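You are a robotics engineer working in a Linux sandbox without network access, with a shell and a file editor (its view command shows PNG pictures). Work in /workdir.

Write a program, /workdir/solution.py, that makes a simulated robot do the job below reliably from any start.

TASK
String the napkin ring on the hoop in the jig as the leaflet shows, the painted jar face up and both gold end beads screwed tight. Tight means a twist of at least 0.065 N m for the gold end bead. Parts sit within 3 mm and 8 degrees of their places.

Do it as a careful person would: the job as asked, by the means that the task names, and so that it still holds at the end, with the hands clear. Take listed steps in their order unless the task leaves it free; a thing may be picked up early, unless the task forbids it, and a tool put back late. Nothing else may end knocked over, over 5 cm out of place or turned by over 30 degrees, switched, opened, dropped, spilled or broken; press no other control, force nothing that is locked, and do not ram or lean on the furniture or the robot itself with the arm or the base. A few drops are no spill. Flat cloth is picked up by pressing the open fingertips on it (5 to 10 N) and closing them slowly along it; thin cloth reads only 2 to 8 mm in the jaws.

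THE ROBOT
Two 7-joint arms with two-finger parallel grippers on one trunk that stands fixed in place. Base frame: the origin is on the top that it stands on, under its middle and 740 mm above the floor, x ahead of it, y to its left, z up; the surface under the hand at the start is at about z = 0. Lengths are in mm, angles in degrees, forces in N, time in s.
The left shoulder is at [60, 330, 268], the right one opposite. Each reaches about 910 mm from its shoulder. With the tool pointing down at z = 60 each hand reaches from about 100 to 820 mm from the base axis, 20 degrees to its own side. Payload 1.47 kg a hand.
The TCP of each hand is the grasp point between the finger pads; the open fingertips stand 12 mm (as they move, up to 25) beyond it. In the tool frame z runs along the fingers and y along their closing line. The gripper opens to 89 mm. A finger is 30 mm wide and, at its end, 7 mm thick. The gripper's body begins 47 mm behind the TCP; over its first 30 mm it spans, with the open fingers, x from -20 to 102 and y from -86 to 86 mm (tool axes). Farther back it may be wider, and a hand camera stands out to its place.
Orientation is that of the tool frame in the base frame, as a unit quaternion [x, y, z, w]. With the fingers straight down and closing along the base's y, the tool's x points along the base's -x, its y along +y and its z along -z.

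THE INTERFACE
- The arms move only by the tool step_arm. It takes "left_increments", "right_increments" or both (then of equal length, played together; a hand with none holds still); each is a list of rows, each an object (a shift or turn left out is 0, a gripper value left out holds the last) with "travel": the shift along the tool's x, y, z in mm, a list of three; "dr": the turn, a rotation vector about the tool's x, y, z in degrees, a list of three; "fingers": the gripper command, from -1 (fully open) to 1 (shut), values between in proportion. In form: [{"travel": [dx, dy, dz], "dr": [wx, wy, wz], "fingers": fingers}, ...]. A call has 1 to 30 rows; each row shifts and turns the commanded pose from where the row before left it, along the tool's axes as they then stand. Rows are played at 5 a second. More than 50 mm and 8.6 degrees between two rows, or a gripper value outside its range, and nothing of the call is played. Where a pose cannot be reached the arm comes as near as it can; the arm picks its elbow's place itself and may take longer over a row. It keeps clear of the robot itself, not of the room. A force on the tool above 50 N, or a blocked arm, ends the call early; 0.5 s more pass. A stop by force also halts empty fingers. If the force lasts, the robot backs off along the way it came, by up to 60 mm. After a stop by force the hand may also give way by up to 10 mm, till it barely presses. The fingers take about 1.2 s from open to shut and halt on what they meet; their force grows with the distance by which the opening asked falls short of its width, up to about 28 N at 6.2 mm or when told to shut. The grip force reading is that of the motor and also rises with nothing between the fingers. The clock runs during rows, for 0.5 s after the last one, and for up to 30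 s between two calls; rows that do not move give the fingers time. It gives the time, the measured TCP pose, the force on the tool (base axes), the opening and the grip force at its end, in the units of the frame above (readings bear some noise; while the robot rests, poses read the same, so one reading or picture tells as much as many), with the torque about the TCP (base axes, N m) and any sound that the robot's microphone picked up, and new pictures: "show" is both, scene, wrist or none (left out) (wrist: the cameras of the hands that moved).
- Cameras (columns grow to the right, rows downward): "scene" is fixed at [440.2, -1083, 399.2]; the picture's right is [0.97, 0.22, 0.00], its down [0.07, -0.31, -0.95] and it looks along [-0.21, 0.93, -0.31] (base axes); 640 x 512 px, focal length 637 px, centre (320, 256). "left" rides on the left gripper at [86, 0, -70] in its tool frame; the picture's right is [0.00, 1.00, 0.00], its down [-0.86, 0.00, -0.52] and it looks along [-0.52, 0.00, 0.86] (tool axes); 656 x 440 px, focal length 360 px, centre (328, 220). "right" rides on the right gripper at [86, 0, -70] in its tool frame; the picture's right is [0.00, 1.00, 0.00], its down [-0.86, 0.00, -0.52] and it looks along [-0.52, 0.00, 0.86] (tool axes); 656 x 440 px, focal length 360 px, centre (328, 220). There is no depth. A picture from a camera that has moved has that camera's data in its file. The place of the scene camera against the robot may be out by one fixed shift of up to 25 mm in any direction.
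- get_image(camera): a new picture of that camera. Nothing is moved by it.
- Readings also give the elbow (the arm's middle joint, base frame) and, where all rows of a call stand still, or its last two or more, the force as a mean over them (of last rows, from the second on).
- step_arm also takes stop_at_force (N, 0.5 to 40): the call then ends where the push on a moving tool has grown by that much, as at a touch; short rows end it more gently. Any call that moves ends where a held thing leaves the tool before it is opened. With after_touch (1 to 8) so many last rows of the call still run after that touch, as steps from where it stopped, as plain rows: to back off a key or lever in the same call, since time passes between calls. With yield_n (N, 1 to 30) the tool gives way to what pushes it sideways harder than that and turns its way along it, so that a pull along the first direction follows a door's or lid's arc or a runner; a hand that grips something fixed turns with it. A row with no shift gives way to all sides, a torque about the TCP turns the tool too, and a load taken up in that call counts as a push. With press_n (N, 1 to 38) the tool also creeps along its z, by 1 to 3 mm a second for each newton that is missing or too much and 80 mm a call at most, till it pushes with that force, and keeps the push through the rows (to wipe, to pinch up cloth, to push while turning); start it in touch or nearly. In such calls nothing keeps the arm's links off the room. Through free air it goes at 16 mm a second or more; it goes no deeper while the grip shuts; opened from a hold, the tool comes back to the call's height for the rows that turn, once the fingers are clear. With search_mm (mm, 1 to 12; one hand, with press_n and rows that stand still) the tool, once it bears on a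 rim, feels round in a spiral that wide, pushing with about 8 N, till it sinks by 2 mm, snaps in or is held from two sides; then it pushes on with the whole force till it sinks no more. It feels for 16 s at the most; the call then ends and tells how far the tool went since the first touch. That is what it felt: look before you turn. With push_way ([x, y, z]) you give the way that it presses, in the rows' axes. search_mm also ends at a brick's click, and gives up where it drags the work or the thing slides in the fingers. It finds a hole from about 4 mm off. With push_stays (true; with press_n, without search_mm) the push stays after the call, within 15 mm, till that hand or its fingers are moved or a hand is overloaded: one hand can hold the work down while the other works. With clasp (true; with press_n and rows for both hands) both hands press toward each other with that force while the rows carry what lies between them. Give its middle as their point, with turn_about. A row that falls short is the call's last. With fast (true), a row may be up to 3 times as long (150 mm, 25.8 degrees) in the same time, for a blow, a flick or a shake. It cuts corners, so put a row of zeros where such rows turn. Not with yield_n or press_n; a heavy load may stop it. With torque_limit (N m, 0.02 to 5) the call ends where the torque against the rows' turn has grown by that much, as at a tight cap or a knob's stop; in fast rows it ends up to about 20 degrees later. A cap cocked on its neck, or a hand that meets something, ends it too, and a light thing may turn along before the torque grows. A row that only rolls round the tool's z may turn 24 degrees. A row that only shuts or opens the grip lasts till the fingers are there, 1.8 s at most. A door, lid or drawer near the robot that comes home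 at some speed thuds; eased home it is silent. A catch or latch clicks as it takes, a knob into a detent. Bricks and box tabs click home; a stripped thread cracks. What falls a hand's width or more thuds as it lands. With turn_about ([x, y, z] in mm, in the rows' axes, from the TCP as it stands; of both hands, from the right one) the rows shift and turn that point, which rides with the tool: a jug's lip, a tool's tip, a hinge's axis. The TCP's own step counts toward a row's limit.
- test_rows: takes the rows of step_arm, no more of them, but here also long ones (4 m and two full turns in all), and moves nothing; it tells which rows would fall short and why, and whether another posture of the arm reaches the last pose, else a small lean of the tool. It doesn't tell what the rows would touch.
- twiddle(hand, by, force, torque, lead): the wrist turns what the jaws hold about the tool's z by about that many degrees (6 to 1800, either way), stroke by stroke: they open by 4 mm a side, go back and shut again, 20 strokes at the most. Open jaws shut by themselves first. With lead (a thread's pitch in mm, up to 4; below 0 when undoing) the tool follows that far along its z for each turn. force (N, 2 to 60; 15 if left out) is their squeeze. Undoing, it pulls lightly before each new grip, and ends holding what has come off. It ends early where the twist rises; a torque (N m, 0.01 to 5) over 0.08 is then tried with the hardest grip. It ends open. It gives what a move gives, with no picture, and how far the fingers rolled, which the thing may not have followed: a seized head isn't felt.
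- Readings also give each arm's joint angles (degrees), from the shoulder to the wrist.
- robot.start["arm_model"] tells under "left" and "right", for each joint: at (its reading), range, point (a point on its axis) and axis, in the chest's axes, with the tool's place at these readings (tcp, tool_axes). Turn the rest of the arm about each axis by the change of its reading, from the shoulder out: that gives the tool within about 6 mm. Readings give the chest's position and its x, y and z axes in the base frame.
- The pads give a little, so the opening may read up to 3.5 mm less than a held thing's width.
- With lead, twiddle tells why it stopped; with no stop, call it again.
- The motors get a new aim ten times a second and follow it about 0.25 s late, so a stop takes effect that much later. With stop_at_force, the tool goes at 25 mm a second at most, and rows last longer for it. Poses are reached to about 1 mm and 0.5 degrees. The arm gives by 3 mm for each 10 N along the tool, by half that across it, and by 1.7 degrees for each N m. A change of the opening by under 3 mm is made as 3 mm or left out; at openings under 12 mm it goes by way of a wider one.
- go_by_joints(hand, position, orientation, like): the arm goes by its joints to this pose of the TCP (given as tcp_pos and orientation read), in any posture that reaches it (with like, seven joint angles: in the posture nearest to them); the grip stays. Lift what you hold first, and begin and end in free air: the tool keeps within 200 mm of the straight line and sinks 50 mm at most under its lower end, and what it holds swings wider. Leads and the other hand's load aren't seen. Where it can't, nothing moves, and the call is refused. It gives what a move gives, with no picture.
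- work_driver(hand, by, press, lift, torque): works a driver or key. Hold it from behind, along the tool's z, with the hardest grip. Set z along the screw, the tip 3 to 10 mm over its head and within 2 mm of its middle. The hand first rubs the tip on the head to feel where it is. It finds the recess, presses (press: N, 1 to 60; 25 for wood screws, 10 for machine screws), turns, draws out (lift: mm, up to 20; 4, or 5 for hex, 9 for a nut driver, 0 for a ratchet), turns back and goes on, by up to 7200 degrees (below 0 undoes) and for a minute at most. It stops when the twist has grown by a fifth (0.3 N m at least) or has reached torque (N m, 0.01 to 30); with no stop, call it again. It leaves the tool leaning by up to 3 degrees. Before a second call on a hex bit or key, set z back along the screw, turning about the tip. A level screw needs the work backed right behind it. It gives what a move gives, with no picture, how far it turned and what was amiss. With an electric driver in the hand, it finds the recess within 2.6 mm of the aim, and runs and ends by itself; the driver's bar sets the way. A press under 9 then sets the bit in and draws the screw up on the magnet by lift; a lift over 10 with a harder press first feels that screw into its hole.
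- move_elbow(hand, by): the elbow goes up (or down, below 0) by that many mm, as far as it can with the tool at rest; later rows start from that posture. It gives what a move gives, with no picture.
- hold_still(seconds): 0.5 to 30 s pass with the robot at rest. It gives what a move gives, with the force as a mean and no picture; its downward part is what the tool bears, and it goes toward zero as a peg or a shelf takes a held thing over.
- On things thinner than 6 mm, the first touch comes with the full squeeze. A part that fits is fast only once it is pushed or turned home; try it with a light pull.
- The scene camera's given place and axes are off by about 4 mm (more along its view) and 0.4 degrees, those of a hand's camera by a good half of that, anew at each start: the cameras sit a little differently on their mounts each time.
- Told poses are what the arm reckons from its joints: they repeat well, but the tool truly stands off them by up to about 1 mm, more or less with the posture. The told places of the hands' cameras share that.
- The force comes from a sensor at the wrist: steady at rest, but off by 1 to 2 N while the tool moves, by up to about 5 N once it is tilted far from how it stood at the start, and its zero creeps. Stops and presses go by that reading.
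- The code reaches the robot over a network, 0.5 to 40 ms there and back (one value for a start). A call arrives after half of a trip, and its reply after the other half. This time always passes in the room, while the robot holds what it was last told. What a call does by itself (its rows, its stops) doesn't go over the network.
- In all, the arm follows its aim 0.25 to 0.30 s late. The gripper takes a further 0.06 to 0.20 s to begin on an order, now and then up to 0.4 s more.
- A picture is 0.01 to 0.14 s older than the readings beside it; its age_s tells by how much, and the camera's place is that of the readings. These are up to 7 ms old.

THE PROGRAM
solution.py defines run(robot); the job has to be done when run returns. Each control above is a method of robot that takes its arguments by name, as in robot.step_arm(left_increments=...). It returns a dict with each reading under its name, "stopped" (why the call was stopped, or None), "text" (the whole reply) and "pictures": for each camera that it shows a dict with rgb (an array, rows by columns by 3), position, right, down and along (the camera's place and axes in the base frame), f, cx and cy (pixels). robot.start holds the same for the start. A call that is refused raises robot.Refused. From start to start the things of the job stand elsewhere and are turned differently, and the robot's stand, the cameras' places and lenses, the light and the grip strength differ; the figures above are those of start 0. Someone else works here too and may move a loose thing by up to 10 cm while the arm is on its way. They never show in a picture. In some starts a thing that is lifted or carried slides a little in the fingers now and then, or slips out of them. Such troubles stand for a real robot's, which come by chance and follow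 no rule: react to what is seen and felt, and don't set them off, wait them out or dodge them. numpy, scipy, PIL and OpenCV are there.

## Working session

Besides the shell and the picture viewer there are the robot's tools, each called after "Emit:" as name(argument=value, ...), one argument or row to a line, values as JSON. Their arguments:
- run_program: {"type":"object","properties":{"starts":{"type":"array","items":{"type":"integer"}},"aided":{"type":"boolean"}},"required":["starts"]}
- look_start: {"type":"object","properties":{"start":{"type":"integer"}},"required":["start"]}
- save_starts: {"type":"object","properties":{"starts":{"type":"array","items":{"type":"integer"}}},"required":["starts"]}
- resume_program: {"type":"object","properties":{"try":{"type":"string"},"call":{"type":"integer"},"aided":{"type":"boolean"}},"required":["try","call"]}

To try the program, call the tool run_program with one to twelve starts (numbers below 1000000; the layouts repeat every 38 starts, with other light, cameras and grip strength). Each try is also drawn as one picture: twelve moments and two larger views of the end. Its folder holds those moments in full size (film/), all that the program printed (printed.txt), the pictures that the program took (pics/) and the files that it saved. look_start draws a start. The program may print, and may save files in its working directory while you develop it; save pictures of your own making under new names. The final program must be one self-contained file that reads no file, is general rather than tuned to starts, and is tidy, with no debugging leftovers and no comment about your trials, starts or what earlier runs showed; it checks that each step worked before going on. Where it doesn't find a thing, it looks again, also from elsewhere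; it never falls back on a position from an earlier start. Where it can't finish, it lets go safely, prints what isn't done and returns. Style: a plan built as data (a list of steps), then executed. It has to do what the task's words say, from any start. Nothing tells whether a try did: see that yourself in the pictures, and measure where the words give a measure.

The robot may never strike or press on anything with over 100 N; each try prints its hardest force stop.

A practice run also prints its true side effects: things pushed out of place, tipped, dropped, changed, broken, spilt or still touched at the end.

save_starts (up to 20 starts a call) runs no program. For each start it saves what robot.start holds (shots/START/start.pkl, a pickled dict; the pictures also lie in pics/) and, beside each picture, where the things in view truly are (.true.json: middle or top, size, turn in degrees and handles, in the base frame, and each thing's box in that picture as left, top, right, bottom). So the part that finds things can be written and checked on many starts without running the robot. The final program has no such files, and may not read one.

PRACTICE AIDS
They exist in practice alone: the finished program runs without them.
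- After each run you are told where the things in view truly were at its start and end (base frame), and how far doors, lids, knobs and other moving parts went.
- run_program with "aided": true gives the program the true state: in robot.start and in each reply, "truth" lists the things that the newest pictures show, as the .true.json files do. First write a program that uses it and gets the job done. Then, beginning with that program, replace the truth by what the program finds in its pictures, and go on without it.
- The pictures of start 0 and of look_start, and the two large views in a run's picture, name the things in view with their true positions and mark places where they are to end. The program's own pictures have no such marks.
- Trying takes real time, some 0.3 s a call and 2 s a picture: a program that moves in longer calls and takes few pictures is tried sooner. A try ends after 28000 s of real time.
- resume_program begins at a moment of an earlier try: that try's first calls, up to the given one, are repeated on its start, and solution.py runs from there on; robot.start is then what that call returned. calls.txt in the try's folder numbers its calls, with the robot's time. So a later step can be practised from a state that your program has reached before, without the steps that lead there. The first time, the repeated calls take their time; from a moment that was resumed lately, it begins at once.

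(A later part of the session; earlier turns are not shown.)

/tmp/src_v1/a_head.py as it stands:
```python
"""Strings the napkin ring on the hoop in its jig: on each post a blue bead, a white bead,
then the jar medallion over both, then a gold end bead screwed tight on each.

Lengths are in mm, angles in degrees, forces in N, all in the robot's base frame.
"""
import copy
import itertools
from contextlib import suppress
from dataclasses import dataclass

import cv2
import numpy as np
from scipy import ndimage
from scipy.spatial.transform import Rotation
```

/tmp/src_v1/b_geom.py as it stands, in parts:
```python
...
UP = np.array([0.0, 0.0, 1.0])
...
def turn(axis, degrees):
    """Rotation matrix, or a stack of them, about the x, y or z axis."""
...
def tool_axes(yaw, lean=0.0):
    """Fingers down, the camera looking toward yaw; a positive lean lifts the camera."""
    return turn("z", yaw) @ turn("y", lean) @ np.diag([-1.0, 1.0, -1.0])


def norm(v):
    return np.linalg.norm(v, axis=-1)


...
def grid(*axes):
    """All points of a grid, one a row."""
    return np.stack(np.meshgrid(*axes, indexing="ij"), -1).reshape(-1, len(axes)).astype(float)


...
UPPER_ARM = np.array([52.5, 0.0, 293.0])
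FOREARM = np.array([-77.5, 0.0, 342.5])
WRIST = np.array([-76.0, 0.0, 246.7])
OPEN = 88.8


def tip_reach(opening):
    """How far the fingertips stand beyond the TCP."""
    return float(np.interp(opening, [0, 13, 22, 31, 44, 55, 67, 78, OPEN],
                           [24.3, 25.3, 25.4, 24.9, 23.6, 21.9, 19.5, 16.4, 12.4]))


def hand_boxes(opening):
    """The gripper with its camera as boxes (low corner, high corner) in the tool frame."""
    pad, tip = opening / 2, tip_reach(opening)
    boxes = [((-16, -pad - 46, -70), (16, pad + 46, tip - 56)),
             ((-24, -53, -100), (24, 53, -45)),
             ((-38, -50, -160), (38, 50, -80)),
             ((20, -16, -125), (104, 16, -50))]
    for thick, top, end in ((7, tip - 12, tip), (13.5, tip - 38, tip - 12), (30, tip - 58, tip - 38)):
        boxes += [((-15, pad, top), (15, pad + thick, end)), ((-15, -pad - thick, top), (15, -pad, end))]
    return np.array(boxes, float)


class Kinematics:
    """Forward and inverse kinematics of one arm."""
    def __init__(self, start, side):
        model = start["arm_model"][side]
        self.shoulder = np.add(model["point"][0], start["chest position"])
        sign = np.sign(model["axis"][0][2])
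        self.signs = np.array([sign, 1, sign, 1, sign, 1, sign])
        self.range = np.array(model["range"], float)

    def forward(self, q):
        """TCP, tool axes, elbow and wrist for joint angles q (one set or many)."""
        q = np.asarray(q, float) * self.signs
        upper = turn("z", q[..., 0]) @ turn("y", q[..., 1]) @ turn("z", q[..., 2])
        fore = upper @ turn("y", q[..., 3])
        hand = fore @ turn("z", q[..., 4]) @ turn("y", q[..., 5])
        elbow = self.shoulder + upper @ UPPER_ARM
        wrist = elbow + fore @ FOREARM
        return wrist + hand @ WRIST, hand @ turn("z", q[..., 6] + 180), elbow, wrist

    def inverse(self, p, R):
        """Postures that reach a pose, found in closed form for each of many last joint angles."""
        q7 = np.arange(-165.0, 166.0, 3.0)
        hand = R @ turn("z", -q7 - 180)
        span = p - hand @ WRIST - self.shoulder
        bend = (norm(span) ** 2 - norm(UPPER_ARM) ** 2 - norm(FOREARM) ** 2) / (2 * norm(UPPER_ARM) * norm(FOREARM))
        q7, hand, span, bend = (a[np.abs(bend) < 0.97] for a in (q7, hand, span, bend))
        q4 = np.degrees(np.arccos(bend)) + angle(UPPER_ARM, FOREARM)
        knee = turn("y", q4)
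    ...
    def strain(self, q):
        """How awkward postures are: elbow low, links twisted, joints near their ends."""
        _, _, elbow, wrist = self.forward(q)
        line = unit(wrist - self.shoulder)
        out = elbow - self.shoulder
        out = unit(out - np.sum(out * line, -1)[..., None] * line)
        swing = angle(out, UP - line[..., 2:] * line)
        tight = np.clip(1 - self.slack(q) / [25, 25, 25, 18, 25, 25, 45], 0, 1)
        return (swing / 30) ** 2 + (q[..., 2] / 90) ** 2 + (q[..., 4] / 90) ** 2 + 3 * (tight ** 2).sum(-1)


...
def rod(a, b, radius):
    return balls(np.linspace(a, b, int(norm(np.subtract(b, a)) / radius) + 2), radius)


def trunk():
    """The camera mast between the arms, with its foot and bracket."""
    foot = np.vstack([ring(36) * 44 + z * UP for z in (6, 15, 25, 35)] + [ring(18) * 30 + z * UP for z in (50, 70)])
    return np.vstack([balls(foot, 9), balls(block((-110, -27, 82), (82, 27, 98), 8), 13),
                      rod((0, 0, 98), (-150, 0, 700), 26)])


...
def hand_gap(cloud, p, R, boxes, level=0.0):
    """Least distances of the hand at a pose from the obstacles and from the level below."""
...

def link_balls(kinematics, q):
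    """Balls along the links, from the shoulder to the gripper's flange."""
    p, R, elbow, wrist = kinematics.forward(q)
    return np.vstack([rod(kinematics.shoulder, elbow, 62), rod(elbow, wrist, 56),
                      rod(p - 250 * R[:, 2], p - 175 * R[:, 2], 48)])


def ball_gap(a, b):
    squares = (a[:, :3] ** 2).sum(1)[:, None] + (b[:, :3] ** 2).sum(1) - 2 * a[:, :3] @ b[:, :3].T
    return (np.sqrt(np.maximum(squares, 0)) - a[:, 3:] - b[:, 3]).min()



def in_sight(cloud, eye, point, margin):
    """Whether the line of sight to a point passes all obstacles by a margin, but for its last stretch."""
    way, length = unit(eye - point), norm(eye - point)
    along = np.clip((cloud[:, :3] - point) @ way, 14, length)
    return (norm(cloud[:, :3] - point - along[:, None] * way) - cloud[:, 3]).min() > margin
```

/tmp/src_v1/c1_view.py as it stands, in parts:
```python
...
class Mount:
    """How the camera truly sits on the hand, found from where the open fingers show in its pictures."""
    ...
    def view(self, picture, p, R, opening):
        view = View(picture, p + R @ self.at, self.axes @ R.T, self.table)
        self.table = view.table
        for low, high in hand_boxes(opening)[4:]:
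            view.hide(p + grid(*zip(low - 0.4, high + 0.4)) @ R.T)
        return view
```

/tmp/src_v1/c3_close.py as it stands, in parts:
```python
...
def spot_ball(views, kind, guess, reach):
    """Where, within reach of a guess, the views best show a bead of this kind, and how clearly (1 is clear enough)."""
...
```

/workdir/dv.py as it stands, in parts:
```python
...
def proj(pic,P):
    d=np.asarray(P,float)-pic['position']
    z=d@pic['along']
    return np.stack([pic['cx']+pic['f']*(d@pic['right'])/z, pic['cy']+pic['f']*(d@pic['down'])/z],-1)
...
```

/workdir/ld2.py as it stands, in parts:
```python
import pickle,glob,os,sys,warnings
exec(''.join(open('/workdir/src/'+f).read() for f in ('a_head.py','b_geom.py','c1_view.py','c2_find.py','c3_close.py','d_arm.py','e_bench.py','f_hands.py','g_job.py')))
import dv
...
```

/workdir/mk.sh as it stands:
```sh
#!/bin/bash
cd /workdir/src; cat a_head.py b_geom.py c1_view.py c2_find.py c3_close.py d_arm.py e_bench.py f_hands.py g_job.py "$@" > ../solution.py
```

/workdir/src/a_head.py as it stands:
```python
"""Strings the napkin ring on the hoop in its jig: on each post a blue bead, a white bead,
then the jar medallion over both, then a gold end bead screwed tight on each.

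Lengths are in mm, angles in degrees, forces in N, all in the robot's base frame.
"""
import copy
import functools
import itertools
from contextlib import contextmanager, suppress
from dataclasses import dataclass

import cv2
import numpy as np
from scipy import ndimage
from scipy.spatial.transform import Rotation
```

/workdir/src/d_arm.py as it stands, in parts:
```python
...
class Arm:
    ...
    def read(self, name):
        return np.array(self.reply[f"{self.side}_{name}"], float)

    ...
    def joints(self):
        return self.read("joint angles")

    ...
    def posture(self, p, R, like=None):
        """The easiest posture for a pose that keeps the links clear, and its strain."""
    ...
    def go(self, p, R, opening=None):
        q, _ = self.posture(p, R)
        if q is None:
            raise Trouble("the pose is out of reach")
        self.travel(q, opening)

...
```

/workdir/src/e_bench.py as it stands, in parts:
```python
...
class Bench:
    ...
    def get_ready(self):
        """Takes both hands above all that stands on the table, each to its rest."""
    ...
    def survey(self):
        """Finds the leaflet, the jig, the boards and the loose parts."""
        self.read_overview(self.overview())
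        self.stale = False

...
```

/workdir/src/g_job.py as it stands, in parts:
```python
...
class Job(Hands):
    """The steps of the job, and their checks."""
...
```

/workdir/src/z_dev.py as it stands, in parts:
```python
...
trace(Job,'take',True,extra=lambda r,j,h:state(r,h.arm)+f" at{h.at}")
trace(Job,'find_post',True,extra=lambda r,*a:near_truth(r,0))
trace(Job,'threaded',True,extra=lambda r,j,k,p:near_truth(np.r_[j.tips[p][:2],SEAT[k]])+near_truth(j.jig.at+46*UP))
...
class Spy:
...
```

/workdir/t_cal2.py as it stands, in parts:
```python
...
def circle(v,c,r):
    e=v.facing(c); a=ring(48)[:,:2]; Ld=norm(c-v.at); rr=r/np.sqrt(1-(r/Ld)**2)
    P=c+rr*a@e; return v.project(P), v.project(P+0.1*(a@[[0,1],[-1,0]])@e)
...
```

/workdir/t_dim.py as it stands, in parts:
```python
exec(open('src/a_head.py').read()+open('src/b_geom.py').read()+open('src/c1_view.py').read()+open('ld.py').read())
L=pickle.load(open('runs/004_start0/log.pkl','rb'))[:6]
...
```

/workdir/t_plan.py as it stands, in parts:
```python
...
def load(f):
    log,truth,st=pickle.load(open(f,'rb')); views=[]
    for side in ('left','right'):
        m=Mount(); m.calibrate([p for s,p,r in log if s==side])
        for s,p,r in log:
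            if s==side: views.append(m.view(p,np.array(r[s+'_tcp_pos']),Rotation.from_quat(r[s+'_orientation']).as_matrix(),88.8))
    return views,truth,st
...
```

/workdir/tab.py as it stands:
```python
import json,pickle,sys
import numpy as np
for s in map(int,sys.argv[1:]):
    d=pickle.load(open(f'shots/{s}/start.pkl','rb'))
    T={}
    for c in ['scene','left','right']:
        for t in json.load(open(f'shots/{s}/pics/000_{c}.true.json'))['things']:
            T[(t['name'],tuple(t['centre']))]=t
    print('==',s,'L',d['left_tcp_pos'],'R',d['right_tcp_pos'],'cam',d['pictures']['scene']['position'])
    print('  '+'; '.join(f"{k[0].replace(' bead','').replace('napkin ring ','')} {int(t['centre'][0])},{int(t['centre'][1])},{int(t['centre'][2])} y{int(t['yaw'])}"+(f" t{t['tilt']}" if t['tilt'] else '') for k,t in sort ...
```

View /workdir/v/e.png

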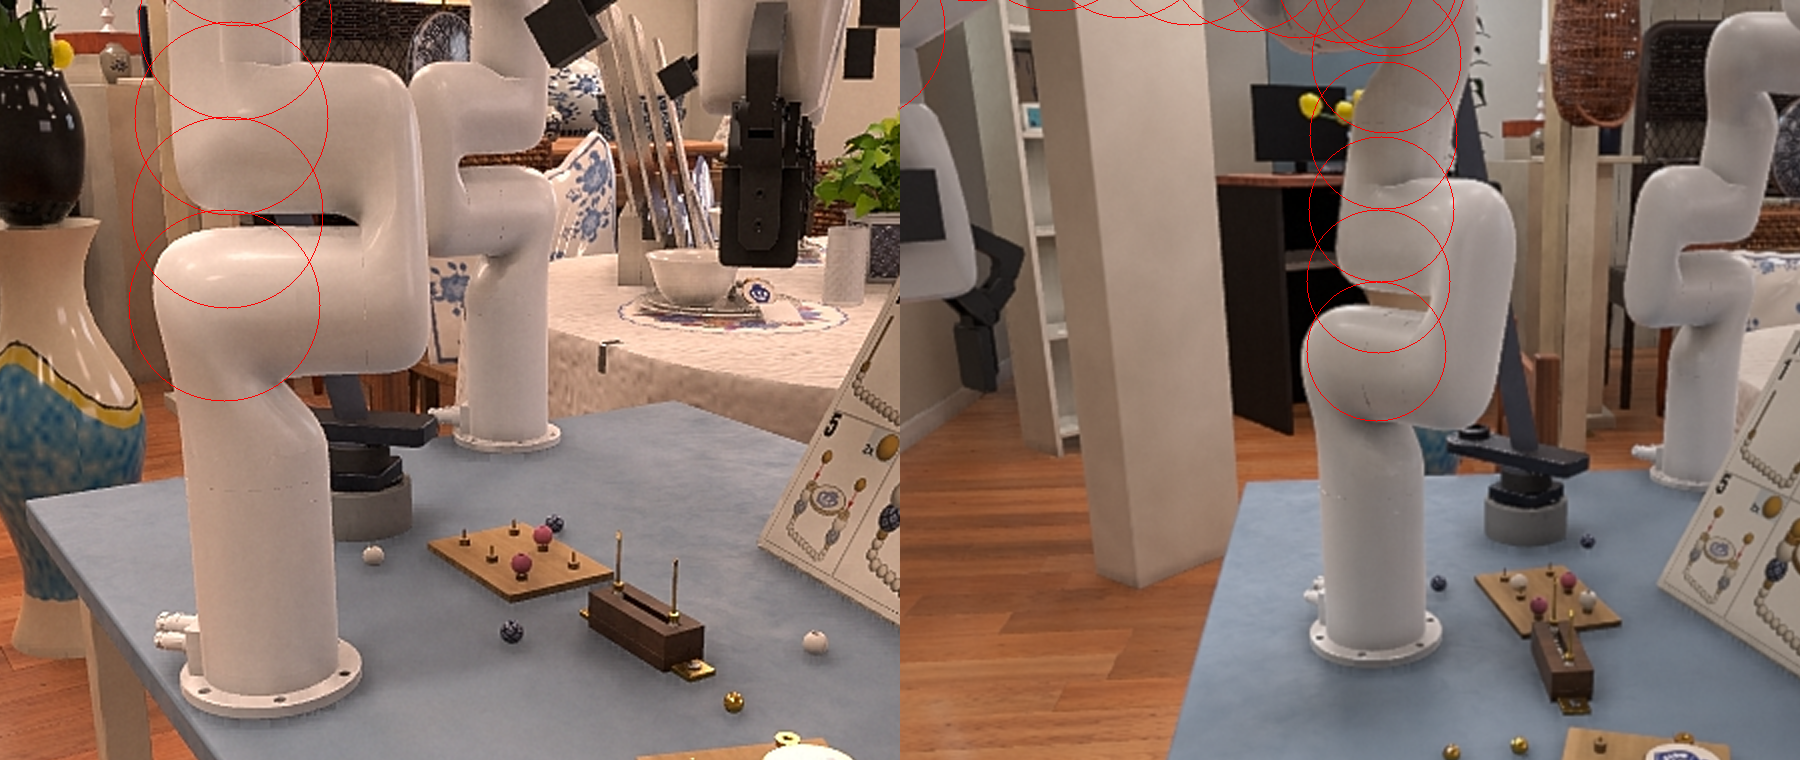

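```bash
cd /workdir; cat t_c.py | head -50; cat src/x4.py; cat > src/x7.py <<'E'

def run(robot):
    job=Job(Spy(robot)); job.get_ready(); job.survey(); out=[]
    for side,p,yaw,lean in ((1,(330,-330,120),180,0),(1,(330,-330,120),90,30),(1,(450,-200,120),-90,45),(0,(330,-50,120),90,0),(0,(330,-100,120),180,30),(1,(250,-250,100),0,0),(1,(300,-150,100),120,60)):
        arm=job.arms[side]
        try: arm.go(np.array(p,float),tool_axes(yaw,lean))
        except Trouble as e: print(e); continue
        pic=robot.get_image(camera='scene')['pictures']['scene']; out.append((pic,[a.joints() for a in job.arms] ,arm.reply))
        other=arm.other
    pickle.dump(out,open('arms.pkl','wb'))
E
./mk.sh z_dev.py x7.py; python tab.py 2 | head -20
```

```text
exec(open("ld2.py").read())
import re,collections
D=[]
for run in ('024_start3','024_start4'):
    out,st=pickle.load(open(f'runs/{run}/b.pkl','rb'))
    for d in out:
        m=re.search(r'row (\d) \(row \d: (.*?); short by ([\d.]+) mm',d['text'])
        d['row'],d['why'],d['r']=(int(m[1]),m[2],float(m[3])) if m else (0,'',0); d['st']=st; D.append(d)
if __name__=='__main__':
  print(collections.Counter((d['row'],d['why']) for d in D))
  for key in sorted({(d['side'],d['c'][1]) for d in D}):
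    print(key,' cells: z27/z85/z140(/open)  columns: yaw rel 0(camera inward?)..315')
    for az in sorted({d['az'] for d in D if (d['side'],d['c'][1])==key}):
        s=''
        for yaw in range(0,360,45):
            s+='/'.join(('%.0f'%d['r']+{'m':'','y':'b'}.get(d['why'][-1:],'?') if d['row']==2 else '-') for d in D if (d['side'],d['c'][1],d['az'],d['yaw'])==key+(az,yaw)).ljust(19 if yaw%90==0 else 15)
        print('%4d '%az,s)

import time,pickle,re
def rows_to(pose,poses):
    p,R=pose; rows=[]
    for q,S in poses:
        rows.append({'travel':((q-p)@R).tolist(),'dr':Rotation.from_matrix(R.T@S).as_rotvec(degrees=True).tolist()}); p,R=q,S
    return rows
def run(robot):
    j=Job(robot); j.get_ready(); j.survey(); L,Rt=j.arms; out=[]
    mode=int(j.jig.at[0]>400)
    jobs=[(L,(60,-330),range(0,121,30)),(Rt,(60,-330),range(-30,121,30)),(L,(0,0),range(-90,91,30))] if mode else [(Rt,(60,330),range(-120,1,30)),(L,(60,330),range(-120,31,30)),(Rt,(0,0),range(-90,91,30))]
    for arm,c,azs in jobs:
        for az in azs:
            u=turn('z',az)[:,0]; c3=np.r_[c,0.]
            for yaw in range(0,360,45):
                R=tool_axes(az+yaw); p=c3+u*(260 if c[0] else 190)+140*UP
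                try: arm.go(p,R,30)
                except Trouble as e: continue
                for w,z in ((30,27),(30,85),(30,140),(OPEN,85)):
                    if w>50 and yaw%90: continue
                    arm.fingers(w); a=p*[1,1,0]+z*UP
                    r=robot.test_rows(**{arm.side+'_increments':rows_to(arm.aim,[(a,R),(c3+z*UP,R)])})
                    out.append(dict(side=arm.side,c=c3+z*UP,az=az,yaw=yaw,u=u,R=R,w=w,q=arm.joints(),oq=arm.other.joints(),text=r['text']))
    pickle.dump((out,robot.start),open('b.pkl','wb')); print(len(out))
== 2 L [463.1, 4.0, 257.4] R [458.3, -449.3, 279.8] cam [1056.7 -559.6  675.4]
  bead board 320,-140,12 y1; blue 206,12,8 y-143; blue 320,-166,22 y1; brass hoop 465,-80,46 y0; gold end 525,13,6 y-110; gold end 530,-244,14 y129; jar medallion 551,-150,22 y13; medallion board 558,-176,10 y13; leaflet 560,213,133 y10; pink 319,-114,22 y1; pink 370,-165,22 y1; white 270,-167,22 y1; white 625,52,8 y2
```

Emit:
run_program(
  starts=[2],
  aided=true,
)

```text
start 2: the program ran to its end; ended at 83 s after 47 calls; force stops 0; side effects: none; picture: runs/028_start2/film.png
truly, at the start (base frame, mm): white bead middle [270.0, -167.0, 22.0], turned 1.0 degrees; blue bead middle [320.0, -166.0, 22.0], turned 1.0 degrees; blue bead middle [206.0, 12.0, 8.0], turned -143.0 degrees; white bead middle [625.0, 52.0, 8.0], turned 2.0 degrees; jar medallion middle [551.0, -150.0, 22.0], turned 13.0 degrees; gold end bead middle [525.0, 13.0, 6.0], turned -110.0 degrees; gold end bead middle [530.0, -244.0, 14.0], turned 129.0 degrees; brass hoop middle [465.0, -80.0, 46.0], turned 0.0 degrees; napkin ring leaflet middle [560.0, 213.0, 133.0], turned 10.0 degrees; pink bead middle [319.0, -114.0, 22.0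], turned 1.0 degrees; pink bead middle [370.0, -165.0, 22.0], turned 1.0 degrees; medallion board middle [558.0, -176.0, 10.0], turned 13.0 degrees; bead board middle [320.0, -140.0, 12.0], turned 1.0 degrees
truly, at the end (base frame, mm): white bead middle [270.0, -167.0, 22.0], turned 1.0 degrees; blue bead middle [320.0, -166.0, 22.0], turned 1.0 degrees; blue bead middle [206.0, 12.0, 8.0], turned -143.0 degrees; white bead middle [625.0, 52.0, 8.0], turned 2.0 degrees; jar medallion middle [551.0, -150.0, 22.0], turned 13.0 degrees; gold end bead middle [525.0, 13.0, 6.0], turned -110.0 degrees; gold end bead middle [530.0, -244.0, 14.0], turned 129.0 degrees; pink bead middle [319.0, -114.0, 22.0], turned 1.0 degrees; bead board middle [320.0, -140.0, 12.0], turned 1.0 degrees; pink bead middle [370.0, -165.0, 22.0], turned 1.0 degrees; brass hoop middle [465.0, -80.0, 46.0], turned 0.0 degrees; medallion board middle [558.0, -176.0, 10.0], turned 13.0 degrees; napkin ring leaflet middle [560.0, 213.0, 133.0], turned 10.0 degrees
```

```bash
cd /workdir; cat runs/028_start2/printed.txt; cat > t_g.py <<'E'
exec(open("ld2.py").read())
st=pickle.load(open('shots/2/start.pkl','rb'))
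L=[np.array(a,float) for a in (
 [[0,0,0,56],[0,78,0,52],[0,78,55,52],[0,78,110,52],[0,0,110,56],[0,0,165,50]],
 [[15,-15,220,52],[52,0,293,52],[52,-65,293,50]],
 [[-40,-65,40,48],[-77,-45,90,50],[-77,0,130,48],[-77,0,180,46],[-77,35,230,46],[-77,55,285,46],[-77,55,342,48]],
 [[0,0,0,48],[-76,0,-15,44],[-76,0,45,44]])]
def links(k,q):
    q=np.asarray(q)*k.signs
    F=[turn('z',q[0])@turn('y',q[1])]; F.append(F[0]@turn('z',q[2])); F.append(F[1]@turn('y',q[3])); F.append(F[2]@turn('z',q[4])@turn('y',q[5]))
    el=k.shoulder+F[1]@UPPER_ARM; wr=el+F[2]@FOREARM
    f5=F[2]@turn('z',q[4])
    out=[]
    for i,(o,R,B) in enumerate(zip((k.shoulder,k.shoulder,el,wr),F,L)):
        P=o+B[:,:3]@R.T
        if i==2: P[3:]=wr+(B[3:,:3]-FOREARM)@f5.T
        out.append(np.c_[P,B[:,3]])
    return np.vstack(out)
ims=[]
for pic,qs,rep in pickle.load(open('runs/028_start2/arms.pkl','rb')):
    im=pic['rgb'][:,:,::-1].copy()
    for side,q in zip(('left','right'),qs):
        k=Kinematics(st,side); B=links(k,q); uv=dv.proj(pic,B[:,:3]); d=(B[:,:3]-pic['position'])@pic['along']
        for (u,v),r in zip(uv,pic['f']*B[:,3]/d): cv2.circle(im,(int(u),int(v)),int(r),(0,0,255),1)
    ims.append(im[:400]); print(qs)
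ims=ims[:6]
while len(ims)%3: ims.append(ims[0]*0)
cv2.imwrite('v/e.png',np.vstack([np.hstack(ims[i:i+3]) for i in range(0,len(ims),3)]))
print(k.signs)
E
python t_g.py
```

```text
[array([-45. , -28. ,  -2.7, 123.3,  -1.3,  84.8, -17.3]), array([  0.1, -31.3,  -0.3, 164.7,  -0.1,  46.7,  -0.1])]
[array([-45. , -28. ,  -2.7, 123.3,  -1.3,  84.8, -17.3]), array([  9. , -22.6,  11.3, 160. , -29.2,  56.1, 128.4])]
[array([-45. , -28. ,  -2.7, 123.3,  -1.3,  84.8, -17.3]), array([ -46.3,    4.1,   45.4,  140.4,   56. ,   54.2, -132.2])]
[array([ 51.5,   7.8,   3.1, 126.6,  -0.3,  45.7, -35.2]), array([-45.5, -28.2,  -2.4, 123.4,  -1. ,  84.5, -17.3])]
[array([ 70.5,  10.5,  -5. , 127.9, -46.1,  37.8, 101.8]), array([-45.5, -28.2,  -2.4, 123.4,  -1. ,  84.5, -17.3])]
[array([-45.3, -28.2,  -2.6, 123.5,  -1.3,  84.5, -17.6]), array([  37.5,  -50.6,  -19.6,  177. ,  -18.9,   53.3, -143.6])]
[array([-45.3, -28.2,  -2.6, 123.5,  -1.3,  84.5, -17.6]), array([ 95.1,  12.7, -26.7, 139.8, -39.6,  76.8, 153.6])]
[1. 1. 1. 1. 1. 1. 1.]
```

View /workdir/v/e.png

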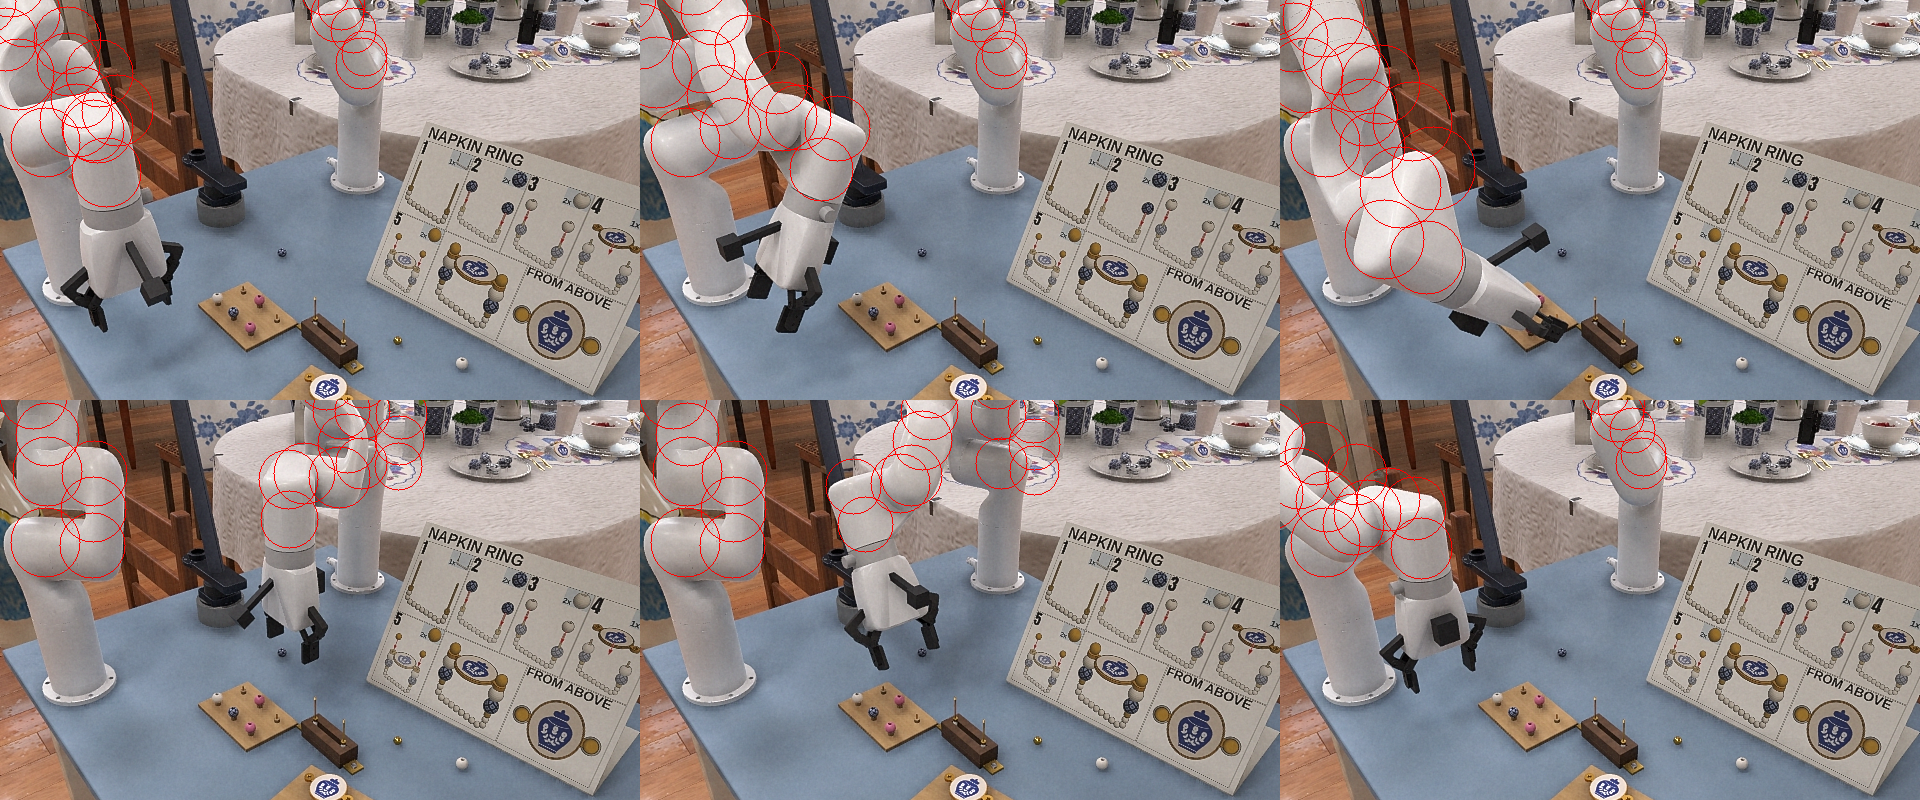

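```bash
cd /workdir; cat >> t_g.py <<'E'
ims=[]
for n,(pic,qs,rep) in enumerate(pickle.load(open('runs/028_start2/arms.pkl','rb'))):
    if n not in (0,2,3,6): continue
    side='left' if n in(3,4) else 'right'
    p=np.array(rep[side+'_tcp_pos']); R=Rotation.from_quat(rep[side+'_orientation']).as_matrix(); S=3
    im=cv2.resize(pic['rgb'][:,:,::-1].copy(),None,fx=S,fy=S,interpolation=cv2.INTER_CUBIC); raw=im.copy()
    for lo,hi in hand_boxes(88.8):
        uv=dv.proj(pic,p+grid(*zip(lo,hi))@R.T)*S
        cv2.polylines(im,[cv2.convexHull(np.int32(uv))],True,(0,0,255),1)
    c=np.int32(dv.proj(pic,p-130*R[:,2])*S); im=np.pad(im,((400,400),(400,400),(0,0)))
    ims.append(im[c[1]+400-330:c[1]+400+330,c[0]+400-230:c[0]+400+230])
cv2.imwrite('v/e.png',np.hstack(ims))
E
python t_g.py >/dev/null
```

```text
(no output)
```

View /workdir/v/e.png

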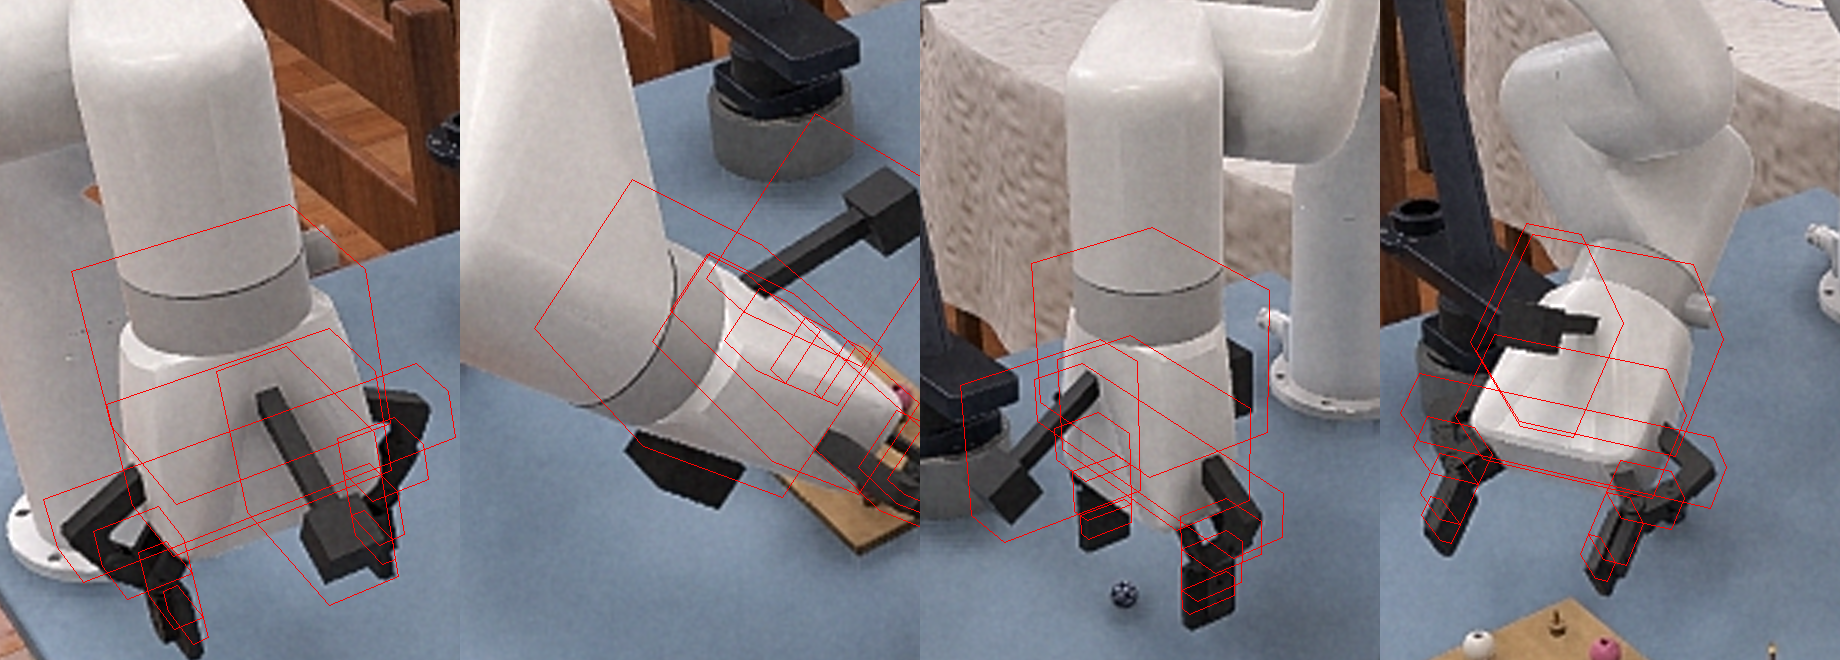

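```bash
cd /workdir; cp -r src /tmp/src_v2; python - <<'E'
import re
s=open('src/b_geom.py').read()
s=s.replace('''WRIST = np.array([-76.0, 0.0, 246.7])
''','''WRIST = np.array([-76.0, 0.0, 246.7])
# Balls (x, y, z, radius) that fill each link, in the frame that Kinematics.frames gives for it.
LINKS = [np.array(link, float) for link in (
    [[0, 0, 0, 56], [0, 76, 0, 50], [0, 76, 55, 50], [0, 76, 110, 50], [0, 0, 110, 54], [0, 0, 165, 50]],
    [[15, -15, 220, 52], [52, 0, 293, 52], [52, -60, 293, 50]],
    [[-40, -60, 40, 48], [-77, -40, 90, 50], [-77, 0, 130, 48], [-77, 0, 175, 46]],
    [[0, 20, -120, 46], [0, 42, -80, 44], [0, 42, -40, 44], [0, 42, 0, 46]],
    [[0, 0, 0, 46], [-38, 0, 0, 46], [-76, 0, -10, 48], [-76, 0, 30, 44], [-76, 0, 70, 44]])]
''')
s=s.replace('''             ((-38, -50, -160), (38, 50, -80)),
''','''             ((-38, -54, -160), (38, 54, -80)),
             ((-55, -20, -130), (-20, 20, -82)),
''')
old=s[s.index("    def forward(self, q):"):s.index("    def inverse(")]
new='''    def frames(self, q):
        """Origin and axes of each link, from the shoulder to the wrist, for joint angles q (one set or many)."""
        q = np.asarray(q, float)
        root = turn("z", q[..., 0]) @ turn("y", q[..., 1])
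        upper = root @ turn("z", q[..., 2])
        fore = upper @ turn("y", q[..., 3])
        fork = fore @ turn("z", q[..., 4])
        elbow = self.shoulder + upper @ UPPER_ARM
        wrist = elbow + fore @ FOREARM
        return [(self.shoulder, root), (self.shoulder, upper), (elbow, fore), (wrist, fork),
                (wrist, fork @ turn("y", q[..., 5]))]

    def forward(self, q):
        """The TCP and the tool's axes in a posture."""
        wrist, hand = self.frames(q)[-1]
        return wrist + hand @ WRIST, hand @ turn("z", q[6] + 180)

    def links(self, q):
        """Balls that fill the arm in a posture, from the shoulder to the gripper."""
        return np.vstack([np.column_stack([at + link[:, :3] @ axes.T, link[:, 3]])
                          for (at, axes), link in zip(self.frames(q), LINKS)])

'''
s=s.replace(old,new)
s=s.replace('''        sign = np.sign(model["axis"][0][2])
        self.signs = np.array([sign, 1, sign, 1, sign, 1, sign])
''','''        sign = np.sign(model["axis"][0][2])
        self.signs = np.array([sign, 1, sign, 1, sign, 1, sign])
''')
open('/tmp/b_try.py','w').write(s)
E
python - <<'E'
import pickle,glob,numpy as np
for f in sorted(glob.glob('/workdir/shots/*/start.pkl'))[:40]:
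    st=pickle.load(open(f,'rb'))
    print([ (np.round(st['arm_model'][s]['axis'][0],2).tolist()[2]) for s in ('left','right')],end=' ')
E
```

```text
[-1.0, 1.0] [-1.0, 1.0] [-1.0, 1.0] [-1.0, 1.0] [-1.0, 1.0] [-1.0, 1.0] [-1.0, 1.0] [-1.0, 1.0] [-1.0, 1.0] [-1.0, 1.0] [-1.0, 1.0] [-1.0, 1.0] [-1.0, 1.0] [-1.0, 1.0] [-1.0, 1.0] [-1.0, 1.0] [-1.0, 1.0] [-1.0, 1.0] [-1.0, 1.0] [-1.0, 1.0] [-1.0, 1.0] [-1.0, 1.0] [-1.0, 1.0] [-1.0, 1.0] [-1.0, 1.0] [-1.0, 1.0] [-1.0, 1.0] [-1.0, 1.0] [-1.0, 1.0] [-1.0, 1.0] [-1.0, 1.0] [-1.0, 1.0] [-1.0, 1.0] [-1.0, 1.0] [-1.0, 1.0] [-1.0, 1.0] [-1.0, 1.0] [-1.0, 1.0] [-1.0, 1.0] [-1.0, 1.0] 
```

```bash
cd /workdir; python - <<'E'
s=open('/tmp/b_try.py').read()
s=s.replace('''        q = np.asarray(q, float)
        root =''','''        q = np.asarray(q, float) * self.signs
        root =''')
s=s.replace('''hand @ turn("z", q[6] + 180)''','''hand @ turn("z", q[6] * self.signs[6] + 180)''')
s=s.replace('''        return np.vstack([np.column_stack([at + link[:, :3] @ axes.T, link[:, 3]])
''','''        return np.vstack([np.column_stack([at + link[:, :3] * [1, self.signs[0], 1] @ axes.T, link[:, 3]])
''')
s=s.replace('''        _, _, elbow, wrist = self.forward(q)
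''','''        _, _, (elbow, _), (wrist, _), _ = self.frames(q)
''')
old=s[s.index("def link_balls("):s.index("def ball_gap")]
s=s.replace(old,'')
s=s.replace("\n\n\n\ndef in_sight","\n\n\ndef in_sight")
open('src/b_geom.py','w').write(s)
s=open('src/c1_view.py').read()
s=s.replace("hand_boxes(opening)[4:]","hand_boxes(opening)[-6:]")
open('src/c1_view.py','w').write(s)
E
cat > t_g.py <<'E'
exec(''.join(open('/workdir/src/'+f).read() for f in ('a_head.py','b_geom.py')))
import pickle,dv,re
st=pickle.load(open('shots/2/start.pkl','rb'))
ims=[]
for pic,qs,rep in pickle.load(open('runs/028_start2/arms.pkl','rb'))[3:6]:
    im=pic['rgb'][:,:,::-1].copy()
    for side,q in zip(('left','right'),qs):
        k=Kinematics(st,side); B=k.links(q); uv=dv.proj(pic,B[:,:3]); d=(B[:,:3]-pic['position'])@pic['along']
        for (u,v),r in zip(uv,pic['f']*B[:,3]/d): cv2.circle(im,(int(u),int(v)),int(r),(0,0,255),1)
    ims.append(im[:260,:460])
cv2.imwrite('v/e.png',np.hstack(ims))
import collections
res=collections.defaultdict(list)
for run in ('024_start3','024_start4'):
    out,st=pickle.load(open(f'runs/{run}/b.pkl','rb')); K={s:Kinematics(st,s) for s in ('left','right')}
    for d in out:
        m=re.search(r'row (\d) \(row \d: (.*?); short by ([\d.]+) mm',d['text'])
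        if not m or m[1]!='2': continue
        k=K[d['side']]; o=K['left' if d['side']=='right' else 'right']; p=d['c']+d['u']*float(m[3]); R=d['R']
        Q=k.inverse(p,R)
        if not len(Q): continue
        q=Q[np.argmin(norm(Q-d['q']))]; own=k.links(q); B=hand_boxes(d['w'])
        col=lambda k: np.vstack([rod(k.shoulder*[1,1,0],k.shoulder-60*UP,46)])
        things={'trunk':trunk(),'ocol':col(o),'oarm':o.links(d['oq']),'col':col(k),'root':own[:6]}
        g={n+'/hand':hand_gap(c,p,R,B)[0] for n,c in things.items()}
        g.update({n+'/links':ball_gap(own[9:] if n!='root' else own[14:],c) for n,c in things.items()})
        n=min(g,key=g.get); kind='own' if d['c'][1]*k.shoulder[1]>0 else 'other' if d['c'][1] else 'mast'
        res[kind,m[2][-12:],n].append(g[n])
for key in sorted(res): print(key,len(res[key]),np.percentile(res[key],[0,10,50,90,100]).round())
E
python t_g.py
```

```text
('mast', 'he shoulder)', 'root/links') 1 [4. 4. 4. 4. 4.]
('mast', "robot's body", 'trunk/hand') 204 [-19. -14. -13.  -6.  -3.]
('mast', "robot's body", 'trunk/links') 3 [-15. -14.  -7.  -7.  -7.]
('other', 'he other arm', 'oarm/hand') 37 [-8. -5.  0. 13. 17.]
('other', 'he other arm', 'oarm/links') 80 [-1.  2.  5.  7.  8.]
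('other', 'he other arm', 'trunk/links') 8 [-47. -47. -35.  -4.  -4.]
('other', "robot's body", 'oarm/links') 1 [11. 11. 11. 11. 11.]
('other', "robot's body", 'trunk/links') 2 [14. 14. 14. 14. 14.]
('own', 'he shoulder)', 'col/hand') 2 [15. 15. 15. 15. 15.]
('own', 'he shoulder)', 'root/hand') 43 [-25. -24. -19.  34.  34.]
('own', 'he shoulder)', 'root/links') 18 [-19. -19. -18. -18. -18.]
('own', 'he shoulder)', 'trunk/hand') 26 [40. 40. 40. 40. 40.]
('own', "robot's body", 'col/hand') 11 [18. 18. 24. 31. 35.]
('own', "robot's body", 'root/hand') 85 [-50. -43. -21.   8.  19.]
('own', "robot's body", 'root/links') 95 [-17. -16.  -0.  26.  27.]
('own', "robot's body", 'trunk/hand') 12 [40. 40. 40. 40. 40.]
```

View /workdir/v/e.png

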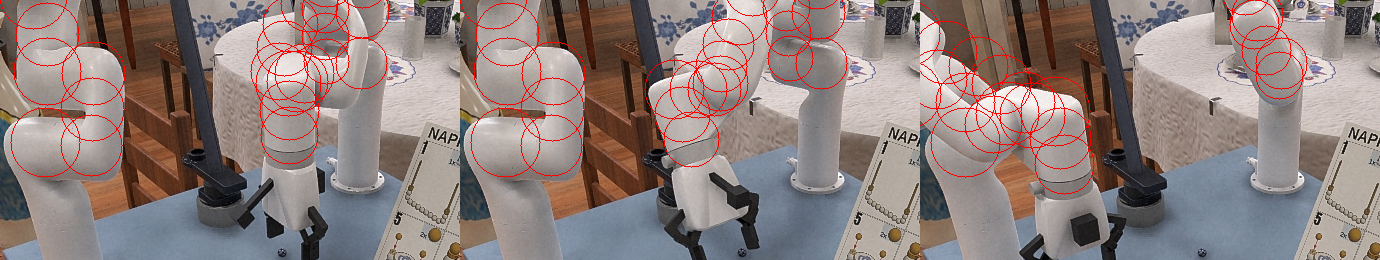

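```bash
cd /workdir; cat > t_h.py <<'E'
exec(''.join(open('/workdir/src/'+f).read() for f in ('a_head.py','b_geom.py','c1_view.py','c2_find.py','c3_close.py')))
import pickle,glob,collections
def mkview(e):
    m=Mount(); m.at,m.axes,m.table=e['mount']; pic=dict(e['pic']); pic['rgb']=cv2.imdecode(pic['rgb'],1)
    return m.view(pic,*e['pose'],e['opening'])
SEAT={"blue":45.8,"white":62.3}; res=collections.defaultdict(list)
for run in sorted(glob.glob('runs/02[02]_*/log.pkl')):
    E=pickle.load(open(run,'rb')); i=0
    while i<len(E)-1:
        e=E[i]
        if e['tag'].startswith('find_post') and E[i+1]['tag']==e['tag']:
            V=[mkview(e),mkview(E[i+1])]; tip=(e['pose'][0]+E[i+1]['pose'][0])/2; i+=1
            for kind in SEAT:
                seat=np.r_[tip[:2],SEAT[kind]]
                there=[t['name'] for t in e['truth'] if norm(np.subtract(t['centre'],seat))<6 and kind in t['name']]
                above=[t for t in e['truth'] if norm(np.subtract(t['centre'],seat)[:2])<40 and 8<t['centre'][2]-seat[2]<32 and (norm(np.subtract(t['centre'],seat)[:2])<6 or 'medal' in t['name'])]
                if above: continue
                at,c=spot_ball(V,kind,seat,(4,4,6)); res[kind,bool(there)].append((round(c,2),round(norm(at-seat),1)))
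        i+=1
for k in res: print(k,len(res[k]),sorted(res[k],reverse=not k[1])[:8],'max off',max(r[1] for r in res[k]))
E
python t_h.py; grep -h "fit_medallion" -A1 runs/02[02]_*/dev.txt | grep -B1 "on_hoop\|stand_back" | grep fit_med | sed 's/.*-> //' | cut -c1-120;  for r in runs/02[02]_*; do grep -A1 "> stand_back" $r/dev.txt | grep fit_med | sed 's/.*-> //' | cut -c1-130; done; grep -B12 "blue\[ *165" runs/022_start68/dev.txt | sed 's/  */ /g' | cut -c1-150 | head -14
```

```text
('blue', False) 17 [(np.float32(0.51), np.float64(7.2)), (np.float32(0.51), np.float64(6.3)), (np.float32(0.5), np.float64(5.4)), (np.float32(0.47), np.float64(3.8)), (np.float32(0.46), np.float64(6.4)), (np.float32(0.46), np.float64(5.4)), (np.float32(0.43), np.float64(8.6)), (np.float32(0.43), np.float64(5.0))] max off 8.6
('white', False) 34 [(np.float32(1.25), np.float64(7.7)), (np.float32(0.6), np.float64(8.4)), (np.float32(0.59), np.float64(6.2)), (np.float32(0.54), np.float64(8.2)), (np.float32(0.49), np.float64(9.0)), (np.float32(0.49), np.float64(7.3)), (np.float32(0.49), np.float64(5.1)), (np.float32(0.47), np.float64(9.0))] max off 9.6
('blue', True) 16 [(np.float32(1.88), np.float64(1.2)), (np.float32(1.91), np.float64(0.9)), (np.float32(1.92), np.float64(1.3)), (np.float32(1.96), np.float64(0.7)), (np.float32(2.01), np.float64(2.3)), (np.float32(2.02), np.float64(1.1)), (np.float32(2.03), np.float64(1.1)), (np.float32(2.05), np.float64(1.0))] max off 3.2
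('white', True) 14 [(np.float32(1.24), np.float64(0.7)), (np.float32(1.24), np.float64(1.0)), (np.float32(1.25), np.float64(1.2)), (np.float32(1.29), np.float64(1.5)), (np.float32(1.29), np.float64(1.6)), (np.float32(1.35), np.float64(0.7)), (np.float32(1.36), np.float64(0.7)), (np.float32(1.4), np.float64(1.9))] max off 1.9
([ 309.05 -208.28   75.76    3.37   -0.52  135.2 ] 0.76)  TRUE jar medal [309, -208, 73] y-45 t2
([465.36 -79.31  74.93   0.71   0.11   0.32] 0.84)  TRUE jar medal [465, -79, 73] y1 t0
([464.13 -79.71  74.19   0.27   0.01   0.44] 0.76)  TRUE jar medal [464, -79, 73] y1 t1
([535.1   80.12  74.88  -0.36   0.42   0.01] 0.80)  TRUE jar medal [535, 80, 73] y179 t0
([ 308.47 -209.01   75.1     1.33   -0.03  135.27] 0.79)  TRUE jar medal [309, -209, 73] y-45 t0
([535.95  78.99  74.97  -0.83  -0.    -0.14] 0.87)  TRUE jar medal [536, 79, 73] y180 t0
([219.36 -64.6   75.46  -0.73  -0.65  89.43] 0.90)  TRUE jar medal [220, -64, 73] y-90 t0
([534.97  78.84  74.8   -0.46   0.02   0.4 ] 0.87)  TRUE jar medal [536, 79, 73] y-180 t0
([ 309.5  -205.77   74.79   -0.06   -0.02  132.08] 0.48)  TRUE jar medal [317, -201, 73] y-63 t0
([535.14  78.98  74.81   0.29   0.01   0.43] 0.78)  TRUE jar medal [536, 79, 73] y-180 t0
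([220.27 -64.64  74.79  -0.05  -0.01  90.44] 0.89)  TRUE jar medal [221, -65, 73] y-89 t0
 146 #76 = fit_ball (v20 v21 v22 v23 v24 v25 v26 v27) gold [ 481.21 -294.68 6. ] (1 1 1) -> ([ 481.14 -294.67 6.07] 0.66) 
 146 #76 = find_hole -> ([ 0.31 -0.76 -0.57] 0.35) tilt 55
 146 #76 = fit_ball (v20 v21 v22 v23 v24 v25 v26 v27) gold [ 481.14 -294.67 5.4 ] (1 1 0.02) -> ([ 481.34 -294.75 5.4 ] 0.54) 
 146 #76 < inspect -> True gold[ 481.3 -294.7 5.4] tilt 0 az -180 TRUE gold end [481, -294, 6] y-133 t0
 146 #76 < set_out -> (Hold(gold[ 486.6 -408. 5.4] tilt 0 az -180 right y-180/l0 at[ 0. 0. 21.7] then 0.0 direct) Hold(gold[ 481.3 -294.7 5.4] tilt 0 
 146 #76 > thread blue 0
 146 #76 > set_out blue (0)
 146 #76 > inspect blue[ 166. -294. 22.]
 158 #84 = spot_ball (v28) blue [ 166. -294. 22.] (12 12 12) -> ([ 163.8 -306.3 19.9] 1.29) 
 164 #87 = spot_ball (v28 v29) blue [ 166. -294. 22.] (12 12 12) -> ([ 165. -306. 12.] 1.09) 
 164 #87 = fit_ball (v28 v29) blue [ 165. -306. 12.] (1 1 1) -> ([ 165.15 -305.69 11.54] 0.52) 
 164 #87 = find_hole -> ([-0.09 0.05 -1. ] 1.75) tilt 6
 164 #87 < inspect -> True blue[ 165.1 -305.7 11.5] tilt 0 az -180 TRUE blue bead [162, -308, 8] y3 t0
 164 #87 > take Hold(blue[ 165.1 -305.7 11.5] tilt 0 az -180 left y165/l-25 at[10.5 0. 20.8] then -25.0 RESTAGE)
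```

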